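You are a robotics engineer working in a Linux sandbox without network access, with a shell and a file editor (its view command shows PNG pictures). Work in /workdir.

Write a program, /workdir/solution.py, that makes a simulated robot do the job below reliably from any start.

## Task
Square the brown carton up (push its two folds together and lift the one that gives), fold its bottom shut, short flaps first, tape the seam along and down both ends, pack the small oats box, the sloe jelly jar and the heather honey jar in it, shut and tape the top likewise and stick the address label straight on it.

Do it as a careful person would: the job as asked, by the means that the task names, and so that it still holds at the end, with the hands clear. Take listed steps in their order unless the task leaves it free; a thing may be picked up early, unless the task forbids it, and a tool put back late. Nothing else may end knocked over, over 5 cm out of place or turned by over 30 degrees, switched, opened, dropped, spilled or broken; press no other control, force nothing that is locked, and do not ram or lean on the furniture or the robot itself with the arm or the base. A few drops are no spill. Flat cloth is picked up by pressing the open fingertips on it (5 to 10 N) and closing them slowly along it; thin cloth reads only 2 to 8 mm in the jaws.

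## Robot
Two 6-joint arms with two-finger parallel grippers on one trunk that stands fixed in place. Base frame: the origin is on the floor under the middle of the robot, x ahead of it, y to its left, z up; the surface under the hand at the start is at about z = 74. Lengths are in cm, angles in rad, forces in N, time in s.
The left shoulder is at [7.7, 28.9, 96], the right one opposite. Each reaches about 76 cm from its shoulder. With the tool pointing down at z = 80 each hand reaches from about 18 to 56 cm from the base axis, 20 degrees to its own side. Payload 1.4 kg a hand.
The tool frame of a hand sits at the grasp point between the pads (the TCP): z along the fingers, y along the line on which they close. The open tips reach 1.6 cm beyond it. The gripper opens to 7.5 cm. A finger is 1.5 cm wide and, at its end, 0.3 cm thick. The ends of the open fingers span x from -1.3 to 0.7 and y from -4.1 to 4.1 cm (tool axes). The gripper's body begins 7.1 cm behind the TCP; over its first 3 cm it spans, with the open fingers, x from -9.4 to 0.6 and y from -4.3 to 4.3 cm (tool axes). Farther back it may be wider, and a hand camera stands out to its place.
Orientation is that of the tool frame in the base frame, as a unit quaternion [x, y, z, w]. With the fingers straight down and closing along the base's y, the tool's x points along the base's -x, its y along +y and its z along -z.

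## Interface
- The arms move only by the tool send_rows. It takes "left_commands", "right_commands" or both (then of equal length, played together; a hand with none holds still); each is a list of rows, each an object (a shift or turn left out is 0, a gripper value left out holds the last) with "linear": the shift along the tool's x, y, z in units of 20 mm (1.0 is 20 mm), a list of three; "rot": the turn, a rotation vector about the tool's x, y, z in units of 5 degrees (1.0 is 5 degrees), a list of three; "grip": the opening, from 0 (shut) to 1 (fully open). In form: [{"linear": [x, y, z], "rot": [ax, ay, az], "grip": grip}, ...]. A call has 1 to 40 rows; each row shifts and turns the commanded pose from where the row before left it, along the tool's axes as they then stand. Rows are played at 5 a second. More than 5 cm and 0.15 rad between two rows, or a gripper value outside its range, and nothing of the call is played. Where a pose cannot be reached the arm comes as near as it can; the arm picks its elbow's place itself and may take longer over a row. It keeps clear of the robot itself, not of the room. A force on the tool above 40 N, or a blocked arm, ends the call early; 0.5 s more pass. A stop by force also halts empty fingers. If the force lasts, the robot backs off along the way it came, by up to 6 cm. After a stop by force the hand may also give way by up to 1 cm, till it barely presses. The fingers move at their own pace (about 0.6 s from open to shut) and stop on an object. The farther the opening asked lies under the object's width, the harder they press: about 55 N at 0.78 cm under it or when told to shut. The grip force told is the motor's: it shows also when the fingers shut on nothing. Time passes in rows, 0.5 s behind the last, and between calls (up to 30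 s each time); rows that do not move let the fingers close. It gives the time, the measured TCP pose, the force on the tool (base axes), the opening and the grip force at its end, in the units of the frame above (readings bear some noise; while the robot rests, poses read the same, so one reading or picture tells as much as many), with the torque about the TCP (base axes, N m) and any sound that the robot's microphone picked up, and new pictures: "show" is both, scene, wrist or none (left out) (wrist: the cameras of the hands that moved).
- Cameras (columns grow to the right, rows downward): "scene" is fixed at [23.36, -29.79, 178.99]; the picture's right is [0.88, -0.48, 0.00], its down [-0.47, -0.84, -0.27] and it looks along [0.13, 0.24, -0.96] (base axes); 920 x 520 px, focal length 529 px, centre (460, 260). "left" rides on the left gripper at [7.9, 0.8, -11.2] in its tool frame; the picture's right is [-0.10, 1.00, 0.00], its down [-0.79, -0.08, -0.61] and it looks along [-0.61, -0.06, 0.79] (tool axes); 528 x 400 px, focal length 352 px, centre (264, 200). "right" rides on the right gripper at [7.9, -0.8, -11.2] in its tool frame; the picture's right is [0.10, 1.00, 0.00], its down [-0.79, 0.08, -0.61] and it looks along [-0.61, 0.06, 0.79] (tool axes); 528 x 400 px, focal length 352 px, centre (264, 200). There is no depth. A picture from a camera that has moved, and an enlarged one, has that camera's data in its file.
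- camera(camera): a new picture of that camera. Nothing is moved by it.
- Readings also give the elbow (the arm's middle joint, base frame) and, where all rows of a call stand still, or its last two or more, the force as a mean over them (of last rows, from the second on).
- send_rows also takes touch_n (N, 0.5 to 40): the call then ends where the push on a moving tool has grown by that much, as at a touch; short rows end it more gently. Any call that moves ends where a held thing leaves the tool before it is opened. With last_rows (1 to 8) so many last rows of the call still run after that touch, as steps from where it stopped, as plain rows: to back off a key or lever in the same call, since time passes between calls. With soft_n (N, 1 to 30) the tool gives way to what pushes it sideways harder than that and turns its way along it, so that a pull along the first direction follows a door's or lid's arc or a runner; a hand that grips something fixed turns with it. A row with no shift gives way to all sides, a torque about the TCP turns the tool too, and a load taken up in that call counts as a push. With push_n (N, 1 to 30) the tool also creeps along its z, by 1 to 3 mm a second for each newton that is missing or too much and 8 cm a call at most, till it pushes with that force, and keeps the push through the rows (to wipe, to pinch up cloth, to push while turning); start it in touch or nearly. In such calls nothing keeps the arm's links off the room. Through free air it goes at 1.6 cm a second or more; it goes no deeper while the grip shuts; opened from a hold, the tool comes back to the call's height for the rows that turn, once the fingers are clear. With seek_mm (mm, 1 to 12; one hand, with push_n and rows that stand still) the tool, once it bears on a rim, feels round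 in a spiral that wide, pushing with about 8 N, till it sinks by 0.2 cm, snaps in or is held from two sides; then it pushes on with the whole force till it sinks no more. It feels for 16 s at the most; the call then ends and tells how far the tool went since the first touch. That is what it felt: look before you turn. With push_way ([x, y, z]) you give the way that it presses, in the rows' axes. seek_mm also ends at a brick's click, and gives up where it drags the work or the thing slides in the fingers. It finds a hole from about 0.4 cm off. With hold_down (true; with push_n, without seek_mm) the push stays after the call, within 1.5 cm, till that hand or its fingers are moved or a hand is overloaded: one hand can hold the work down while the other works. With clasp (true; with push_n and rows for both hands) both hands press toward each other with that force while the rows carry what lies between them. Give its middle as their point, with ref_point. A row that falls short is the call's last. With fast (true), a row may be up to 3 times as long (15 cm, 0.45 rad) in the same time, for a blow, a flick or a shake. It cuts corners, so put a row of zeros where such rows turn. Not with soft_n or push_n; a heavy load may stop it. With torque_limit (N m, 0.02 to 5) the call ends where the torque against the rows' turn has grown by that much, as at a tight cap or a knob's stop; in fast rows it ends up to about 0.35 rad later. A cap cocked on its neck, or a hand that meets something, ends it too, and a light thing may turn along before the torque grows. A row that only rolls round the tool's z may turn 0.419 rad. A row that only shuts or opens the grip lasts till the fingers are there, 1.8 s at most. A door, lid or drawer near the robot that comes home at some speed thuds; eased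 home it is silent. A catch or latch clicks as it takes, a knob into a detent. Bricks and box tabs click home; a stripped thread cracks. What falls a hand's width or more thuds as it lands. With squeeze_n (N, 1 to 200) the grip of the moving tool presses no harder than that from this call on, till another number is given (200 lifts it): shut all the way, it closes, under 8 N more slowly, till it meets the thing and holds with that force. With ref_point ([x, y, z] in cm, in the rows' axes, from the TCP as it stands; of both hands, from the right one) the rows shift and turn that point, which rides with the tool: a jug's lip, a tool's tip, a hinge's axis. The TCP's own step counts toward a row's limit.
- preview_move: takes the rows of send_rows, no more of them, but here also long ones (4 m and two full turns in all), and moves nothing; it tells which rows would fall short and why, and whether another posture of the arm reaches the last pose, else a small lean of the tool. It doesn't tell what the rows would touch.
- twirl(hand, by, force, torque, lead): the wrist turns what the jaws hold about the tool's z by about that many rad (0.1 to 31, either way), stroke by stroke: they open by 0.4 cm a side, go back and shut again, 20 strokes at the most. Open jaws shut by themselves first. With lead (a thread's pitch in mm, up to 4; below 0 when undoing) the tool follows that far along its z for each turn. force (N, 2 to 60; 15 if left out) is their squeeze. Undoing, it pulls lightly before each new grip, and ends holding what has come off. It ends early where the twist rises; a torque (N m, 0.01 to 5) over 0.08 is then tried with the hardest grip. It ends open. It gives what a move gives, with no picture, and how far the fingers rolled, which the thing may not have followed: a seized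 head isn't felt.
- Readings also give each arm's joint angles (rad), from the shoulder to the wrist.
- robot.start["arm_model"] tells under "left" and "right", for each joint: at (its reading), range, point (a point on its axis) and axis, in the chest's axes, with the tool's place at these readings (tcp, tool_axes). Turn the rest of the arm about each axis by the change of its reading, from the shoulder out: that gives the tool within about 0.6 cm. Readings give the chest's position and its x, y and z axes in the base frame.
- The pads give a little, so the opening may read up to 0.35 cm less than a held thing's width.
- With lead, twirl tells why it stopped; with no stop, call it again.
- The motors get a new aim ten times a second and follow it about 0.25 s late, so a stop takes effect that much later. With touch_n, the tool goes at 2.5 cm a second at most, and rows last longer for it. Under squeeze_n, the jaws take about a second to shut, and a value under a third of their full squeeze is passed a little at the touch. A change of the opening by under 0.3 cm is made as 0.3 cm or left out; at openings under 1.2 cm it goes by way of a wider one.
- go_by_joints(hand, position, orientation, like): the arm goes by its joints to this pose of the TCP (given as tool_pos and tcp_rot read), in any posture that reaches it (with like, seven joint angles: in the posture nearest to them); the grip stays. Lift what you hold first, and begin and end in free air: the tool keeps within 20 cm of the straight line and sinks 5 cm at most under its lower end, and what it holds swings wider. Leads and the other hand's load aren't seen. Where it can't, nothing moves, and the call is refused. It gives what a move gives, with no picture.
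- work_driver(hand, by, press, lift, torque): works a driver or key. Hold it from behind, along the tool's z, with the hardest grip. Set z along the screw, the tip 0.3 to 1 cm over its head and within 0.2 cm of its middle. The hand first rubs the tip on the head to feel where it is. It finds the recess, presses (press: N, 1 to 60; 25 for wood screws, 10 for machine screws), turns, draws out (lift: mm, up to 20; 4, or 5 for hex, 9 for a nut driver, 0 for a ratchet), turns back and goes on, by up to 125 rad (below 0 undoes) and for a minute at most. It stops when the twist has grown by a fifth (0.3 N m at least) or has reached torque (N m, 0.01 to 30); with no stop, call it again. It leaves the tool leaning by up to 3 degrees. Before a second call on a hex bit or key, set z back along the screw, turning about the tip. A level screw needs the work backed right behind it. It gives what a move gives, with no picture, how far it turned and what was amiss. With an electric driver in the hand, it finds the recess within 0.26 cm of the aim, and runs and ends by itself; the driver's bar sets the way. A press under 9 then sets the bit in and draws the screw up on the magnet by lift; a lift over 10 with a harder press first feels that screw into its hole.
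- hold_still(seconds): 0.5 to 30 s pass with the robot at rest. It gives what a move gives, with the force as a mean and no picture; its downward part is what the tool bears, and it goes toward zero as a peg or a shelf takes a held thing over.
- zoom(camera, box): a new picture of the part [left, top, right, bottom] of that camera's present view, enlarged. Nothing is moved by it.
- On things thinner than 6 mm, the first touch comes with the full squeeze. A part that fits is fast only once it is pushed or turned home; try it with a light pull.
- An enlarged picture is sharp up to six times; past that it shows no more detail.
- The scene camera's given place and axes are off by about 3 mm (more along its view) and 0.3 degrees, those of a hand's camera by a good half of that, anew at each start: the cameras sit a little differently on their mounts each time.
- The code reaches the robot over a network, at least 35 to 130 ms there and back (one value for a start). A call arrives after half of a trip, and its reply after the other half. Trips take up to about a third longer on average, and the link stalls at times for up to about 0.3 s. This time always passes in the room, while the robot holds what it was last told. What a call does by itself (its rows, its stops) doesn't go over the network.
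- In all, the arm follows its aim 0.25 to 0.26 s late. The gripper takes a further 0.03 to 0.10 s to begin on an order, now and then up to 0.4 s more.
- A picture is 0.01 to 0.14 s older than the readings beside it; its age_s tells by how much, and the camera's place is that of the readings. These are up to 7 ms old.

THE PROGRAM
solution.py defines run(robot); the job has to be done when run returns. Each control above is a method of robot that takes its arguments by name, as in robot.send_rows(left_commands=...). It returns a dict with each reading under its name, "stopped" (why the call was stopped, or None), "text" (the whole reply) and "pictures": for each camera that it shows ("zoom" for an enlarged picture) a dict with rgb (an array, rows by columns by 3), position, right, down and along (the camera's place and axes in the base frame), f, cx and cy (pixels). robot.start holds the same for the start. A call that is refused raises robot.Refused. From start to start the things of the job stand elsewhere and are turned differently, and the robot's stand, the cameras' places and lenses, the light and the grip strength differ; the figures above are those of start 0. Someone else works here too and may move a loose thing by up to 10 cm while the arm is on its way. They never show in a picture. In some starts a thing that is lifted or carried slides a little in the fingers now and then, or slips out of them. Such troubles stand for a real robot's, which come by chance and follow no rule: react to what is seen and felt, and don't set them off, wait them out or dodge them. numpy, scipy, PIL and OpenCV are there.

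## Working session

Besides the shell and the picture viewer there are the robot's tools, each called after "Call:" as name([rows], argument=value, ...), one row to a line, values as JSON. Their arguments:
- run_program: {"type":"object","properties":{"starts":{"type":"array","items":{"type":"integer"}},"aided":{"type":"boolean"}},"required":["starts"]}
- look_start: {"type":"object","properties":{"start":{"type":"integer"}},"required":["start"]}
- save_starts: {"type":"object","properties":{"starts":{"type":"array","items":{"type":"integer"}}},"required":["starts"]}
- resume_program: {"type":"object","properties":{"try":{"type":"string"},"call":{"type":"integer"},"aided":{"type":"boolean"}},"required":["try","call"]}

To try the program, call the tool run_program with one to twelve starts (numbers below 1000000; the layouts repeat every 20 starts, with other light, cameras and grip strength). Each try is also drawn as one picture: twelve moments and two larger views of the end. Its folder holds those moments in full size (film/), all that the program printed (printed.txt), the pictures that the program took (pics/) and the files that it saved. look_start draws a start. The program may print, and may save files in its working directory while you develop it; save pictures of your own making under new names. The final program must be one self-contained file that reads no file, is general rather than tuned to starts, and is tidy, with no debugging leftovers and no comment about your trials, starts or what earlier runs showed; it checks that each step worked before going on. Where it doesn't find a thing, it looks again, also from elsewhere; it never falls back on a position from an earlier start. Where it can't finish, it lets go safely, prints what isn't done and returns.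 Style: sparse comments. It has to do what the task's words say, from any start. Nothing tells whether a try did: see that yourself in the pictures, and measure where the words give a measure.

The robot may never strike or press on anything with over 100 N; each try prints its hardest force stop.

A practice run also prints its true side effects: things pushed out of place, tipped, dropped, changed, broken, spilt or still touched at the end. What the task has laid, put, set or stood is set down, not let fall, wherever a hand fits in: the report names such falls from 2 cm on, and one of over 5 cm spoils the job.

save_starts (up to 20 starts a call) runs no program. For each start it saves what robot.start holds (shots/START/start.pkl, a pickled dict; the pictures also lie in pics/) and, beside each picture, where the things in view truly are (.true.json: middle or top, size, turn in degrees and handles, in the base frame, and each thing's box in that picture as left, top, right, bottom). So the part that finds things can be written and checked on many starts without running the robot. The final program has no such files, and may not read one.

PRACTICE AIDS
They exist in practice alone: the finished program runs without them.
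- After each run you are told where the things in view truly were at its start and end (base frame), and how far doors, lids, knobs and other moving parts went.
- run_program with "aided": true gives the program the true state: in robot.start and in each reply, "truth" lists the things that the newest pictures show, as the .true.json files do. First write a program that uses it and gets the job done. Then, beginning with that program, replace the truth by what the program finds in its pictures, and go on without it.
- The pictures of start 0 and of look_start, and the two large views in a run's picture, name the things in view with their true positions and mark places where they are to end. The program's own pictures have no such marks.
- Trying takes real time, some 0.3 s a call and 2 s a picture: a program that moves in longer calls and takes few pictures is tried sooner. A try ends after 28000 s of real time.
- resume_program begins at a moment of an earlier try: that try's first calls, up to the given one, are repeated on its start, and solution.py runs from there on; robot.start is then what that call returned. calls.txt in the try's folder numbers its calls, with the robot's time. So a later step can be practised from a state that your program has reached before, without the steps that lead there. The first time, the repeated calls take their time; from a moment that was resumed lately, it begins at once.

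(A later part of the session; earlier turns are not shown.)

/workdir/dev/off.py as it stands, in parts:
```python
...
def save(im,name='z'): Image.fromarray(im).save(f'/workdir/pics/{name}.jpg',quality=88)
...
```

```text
truly, at the start (base frame, cm): small oats box middle [36.7, 12.1, 75.8], turned 163.0 degrees; brown carton inside top [37.3, -25.5, 81.8], turned -90.0 degrees; sloe jelly jar middle [53.6, -7.8, 77.1], turned 66.0 degrees; heather honey jar middle [40.0, 1.6, 77.1], turned -54.0 degrees; address label middle [52.8, 3.0, 81.5], turned -90.0 degrees; brown carton front bottom flap middle [32.9, -25.5, 74.2], turned to 0.0 degrees (shut 90.0, open 0.0); brown carton left bottom flap middle [33.3, -22.0, 74.8], turned to 0.0 degrees (shut 90.0, open 0.0); brown carton left wall middle [41.8, -22.0, 74.8], turned to 2.0 degrees (shut 90.0, open 0.0); brown carton back bottom flap middle [32.9, -40.5, 75.1], turned to 0.0 degrees (shut 90.0, open 0.0); brown carton back wall middle [41.8, -40.5, 75.1], turned to 178.0 degrees (shut 90.0, open 0.0); brown carton left top flap middle [50.3, -22.0, 74.8], turned to 0.0 degrees (shut 90.0, open 0.0); brown carton front top flap middle [50.7, -25.5, 74.2], turned to 0.0 degrees (shut 90.0, open 0.0); brown carton back top flap middle [50.7, -40.5, 75.1], turned to 0.0 degrees (shut 90.0, open 0.0); label feeder middle [55.4, 3.0, 77.7], turned -90.0 degrees; folded green t-shirt middle [41.7, 78.9, 77.1], turned -89.0 degrees
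truly, at the end (base frame, cm): brown carton middle [46.6, -12.4, 79.2], turned -85.0 degrees; address label middle [36.2, -13.0, 84.5], turned -176.0 degrees; brown carton right top flap middle [39.7, -20.2, 83.9], turned to 90.6 degrees (shut 90.0, open 0.0); brown carton right wall middle [40.0, -24.0, 79.2], turned to 91.4 degrees (shut 90.0, open 0.0); brown carton back top flap middle [35.1, -13.1, 84.3], turned to 90.1 degrees (shut 90.0, open 0.0); brown carton back wall middle [31.3, -13.4, 79.2], turned to 88.6 degrees (shut 90.0, open 0.0); brown carton right bottom flap middle [39.7, -20.2, 74.5], turned to 89.7 degrees (shut 90.0, open 0.0); brown carton front top flap middle [42.8, -12.7, 84.3], turned to 90.1 degrees (shut 90.0, open 0.0); brown carton left top flap middle [38.2, -5.6, 83.9], turned to 89.8 degrees (shut 90.0, open 0.0); brown carton left wall middle [37.9, -1.8, 79.2], turned to 91.4 degrees (shut 90.0, open 0.0); red tape gun middle [44.9, -68.4, 76.9], turned 10.0 degrees; label feeder middle [55.4, 3.0, 77.7], turned -90.0 degrees
truly, parts that move: brown carton front bottom flap turns from 90 (shut) to 0 (open) degrees: 0 at the start, -21.8 to 90.4 on the way, 90 at the end; brown carton left bottom flap turns from 90 (shut) to 0 (open) degrees: 0 at the start, -1.6 to 172 on the way, 89.7 at the end; brown carton left wall turns from 90 (shut) to 0 (open) degrees: 2 at the start, 2 to 135 on the way, 91.4 at the end; brown carton back bottom flap turns from 90 (shut) to 0 (open) degrees: 0 at the start, -11.3 to 90.1 on the way, 90 at the end; brown carton back wall turns from 90 (shut) to 0 (open) degrees: 178 at the start, 45 to 178 on the way, 88.6 at the end; brown carton left top flap turns from 90 (shut) to 0 (open) degrees: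 0 at the start, -53.9 to 113.1 on the way, 89.8 at the end; brown carton front top flap turns from 90 (shut) to 0 (open) degrees: 0 at the start, -20.8 to 90.3 on the way, 90.1 at the end; brown carton back top flap turns from 90 (shut) to 0 (open) degrees: 0 at the start, -25.8 to 90.4 on the way, 90.1 at the end
Next: find the things.
Next: make room.
Next: open the carton.
Next: stand it up.
Next: square it.
Next: fold the bottom's short flaps.
Try 1 failed: it did not work.
Next: fold and tape the bottom's long flaps.
Try 1 failed: it did not work.
Next: turn the carton round.
Next: tape the bottom down its other end.
Try 1 failed: stopped in row 1 (right hand): the force on the tool passed its limit at 40 N (the readings are from after the stop); the commanded pose is now the measured one.
Next: lay it on its side.
Next: stand it on its bottom.
Next: bend its flaps out.
Next: pack the oats.
Try 1 failed: the oats has to be taken another way.
Next: pack the sloe.
Next: pack the honey.
Next: fold the top's short flaps.
Next: fold and tape the top's long flaps.
Try 1 failed: a long flap is not down.
Try 2 failed: a long flap is not down.
Next: turn the carton round.
Next: tape the top down its other end.
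Next: stick the label on.
Done.

start 359: the program ran to its end; ended at 1147 s after 760 calls; force stops 1, the hardest at 42 N; side effects: none; picture: runs/168_start359/film.png
truly, at the start (base frame, cm): small oats box middle [54.9, -5.8, 75.8], turned -6.0 degrees; brown carton inside top [48.7, -24.1, 81.8], turned -88.0 degrees; sloe jelly jar middle [33.0, 0.1, 77.1], turned -14.0 degrees; heather honey jar middle [39.1, 9.5, 77.1], turned -95.0 degrees; address label middle [57.8, 8.0, 81.5], turned -90.0 degrees; brown carton left bottom flap middle [44.5, -20.8, 74.8], turned to 0.0 degrees (shut 90.0, open 0.0); brown carton front bottom flap middle [44.2, -24.3, 74.2], turned to 0.0 degrees (shut 90.0, open 0.0); brown carton back bottom flap middle [44.8, -39.3, 75.1], turned to 0.0 degrees (shut 90.0, open 0.0); brown carton left wall middle [53.0, -20.4, 74.8], turned to 2.0 degrees (shut 90.0, open 0.0); brown carton back wall middle [53.7, -38.9, 75.1], turned to 178.0 degrees (shut 90.0, open 0.0); brown carton left top flap middle [61.5, -20.1, 74.8], turned to 0.0 degrees (shut 90.0, open 0.0); brown carton front top flap middle [62.0, -23.6, 74.2], turned to 0.0 degrees (shut 90.0, open 0.0); brown carton back top flap middle [62.6, -38.6, 75.1], turned to 0.0 degrees (shut 90.0, open 0.0)
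truly, at the end (base frame, cm): brown carton middle [46.1, -11.4, 79.2], turned -81.0 degrees; address label middle [35.4, -12.3, 84.5], turned -170.0 degrees; brown carton right top flap middle [39.7, -20.2, 83.9], turned to 89.9 degrees (shut 90.0, open 0.0); brown carton right wall middle [40.4, -23.9, 79.2], turned to 87.9 degrees (shut 90.0, open 0.0); brown carton back top flap middle [34.8, -13.8, 84.3], turned to 90.2 degrees (shut 90.0, open 0.0); brown carton back wall middle [31.0, -14.4, 79.2], turned to 92.1 degrees (shut 90.0, open 0.0); brown carton right bottom flap middle [39.7, -20.2, 74.5], turned to 89.7 degrees (shut 90.0, open 0.0); brown carton left top flap middle [37.5, -5.6, 83.9], turned to 89.9 degrees (shut 90.0, open 0.0); brown carton front top flap middle [42.3, -12.0, 84.3], turned to 90.2 degrees (shut 90.0, open 0.0); brown carton back bottom flap middle [34.8, -13.8, 74.2], turned to 90.0 degrees (shut 90.0, open 0.0); brown carton left wall middle [36.7, -1.9, 79.2], turned to 87.9 degrees (shut 90.0, open 0.0); red tape gun middle [50.5, -64.0, 76.9], turned 14.0 degrees
truly, parts that move: brown carton left bottom flap turns from 90 (shut) to 0 (open) degrees: 0 at the start, -1 to 172 on the way, 89.7 at the end; brown carton front bottom flap turns from 90 (shut) to 0 (open) degrees: 0 at the start, -1.8 to 90.4 on the way, 90 at the end; brown carton back bottom flap turns from 90 (shut) to 0 (open) degrees: 0 at the start, -7.4 to 90.4 on the way, 90 at the end; brown carton left wall turns from 90 (shut) to 0 (open) degrees: 2 at the start, 2 to 135 on the way, 87.9 at the end; brown carton back wall turns from 90 (shut) to 0 (open) degrees: 178 at the start, 45 to 178 on the way, 92.1 at the end; brown carton left top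 flap turns from 90 (shut) to 0 (open) degrees: 0 at the start, -50.1 to 111.9 on the way, 89.9 at the end; brown carton front top flap turns from 90 (shut) to 0 (open) degrees: 0 at the start, -20.1 to 90.3 on the way, 90.2 at the end; brown carton back top flap turns from 90 (shut) to 0 (open) degrees: 0 at the start, -23.9 to 90.3 on the way, 90.2 at the end
Next: find the things.
Next: make room.
Try 1 failed: stopped in row 1 (left hand): the held thing left the tool; the commanded pose is now the measured one.
Next: open the carton.
Next: stand it up.
Next: square it.
Next: fold the bottom's short flaps.
Next: fold and tape the bottom's long flaps.
Next: turn the carton round.
Next: tape the bottom down its other end.
Next: lay it on its side.
Next: stand it on its bottom.
Next: bend its flaps out.
Next: pack the oats.
Next: pack the sloe.
Next: pack the honey.
Next: fold the top's short flaps.
Next: fold and tape the top's long flaps.
Next: turn the carton round.
Next: tape the top down its other end.
Next: stick the label on.
Try 1 failed: stopped in row 1 (left hand): the force on the tool passed its limit at 42 N (the readings are from after the stop); the commanded pose is now the measured one.
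Done.
```

```bash
cd /workdir; cmp solution.py runs/168_start340/solution.py && echo same; cp solution.py dev/final_168.py; grep -n -E "#D|open\(|pickle|truth" solution.py | head; cd runs; python3 - <<'E'
from PIL import Image, ImageDraw
import glob,json,os,numpy as np
rows=[]
for s in (340,341,343,345,347,349,351,354,357,359):
    d=f'168_start{s}'
    fs=sorted(glob.glob(d+'/pics/*.png'),key=lambda f:int(os.path.basename(f).split('_')[0]))
    z=[f for f in fs if 'zoom' in f]; n=len(z)
    pick=[z[int(n*q)] for q in np.linspace(0.47,0.70,6)]+[z[-1]]+[[f for f in fs if c in f][-1] for c in ('left','right')]+[sorted(glob.glob(d+'/film/*.png'))[-1]]
    row=[]
    for f in pick:
        im=Image.open(f).convert('RGB'); w,h=im.size
        if 'zoom' in f: im=im.crop((w//2-h*0.56,0,w//2+h*0.56,h))
        elif 'film' not in f: im=im.crop((90,0,440,300))
        im=im.resize((198,176)); ImageDraw.Draw(im).text((3,3),f'{s} '+os.path.basename(f)[:8],fill=(255,255,0)); row.append(np.asarray(im))
    rows.append(np.hstack(row))
Image.fromarray(np.vstack(rows)).save('/workdir/pics/a.jpg',quality=90)
E
```

```text
same
1201:    def push_open(self, notch):
2395:            self.push_open(NOTCHES[self.round % len(NOTCHES)])
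```

View /workdir/pics/a.jpg

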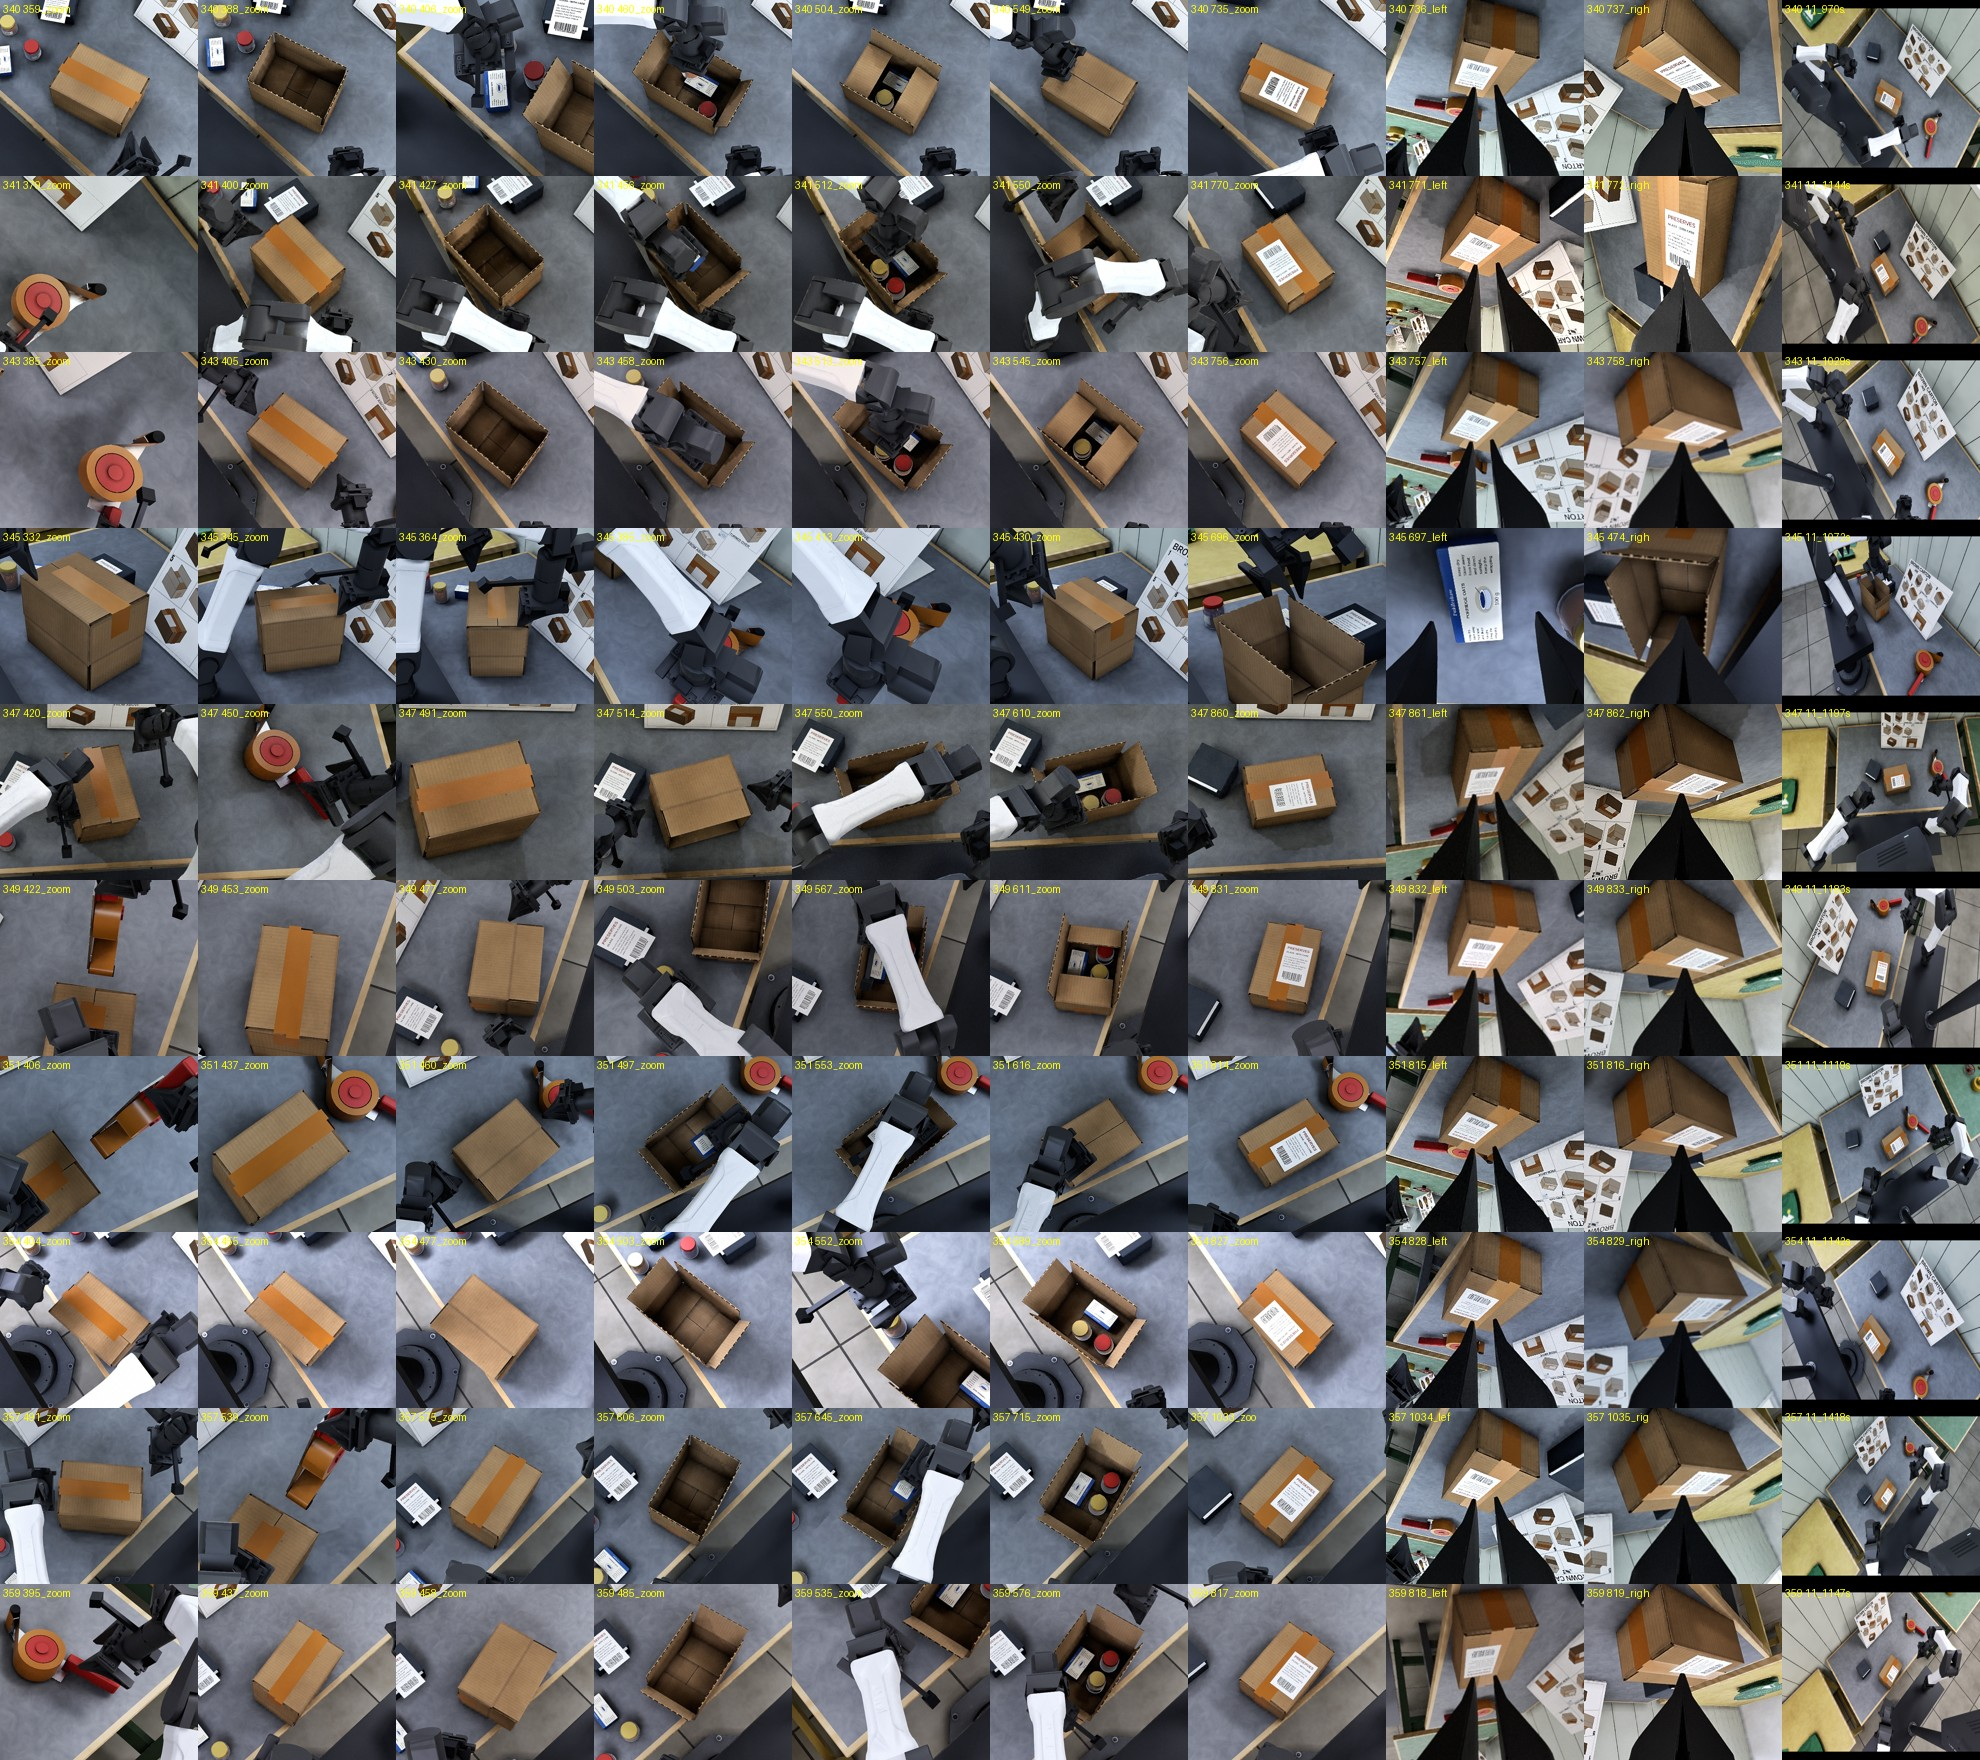

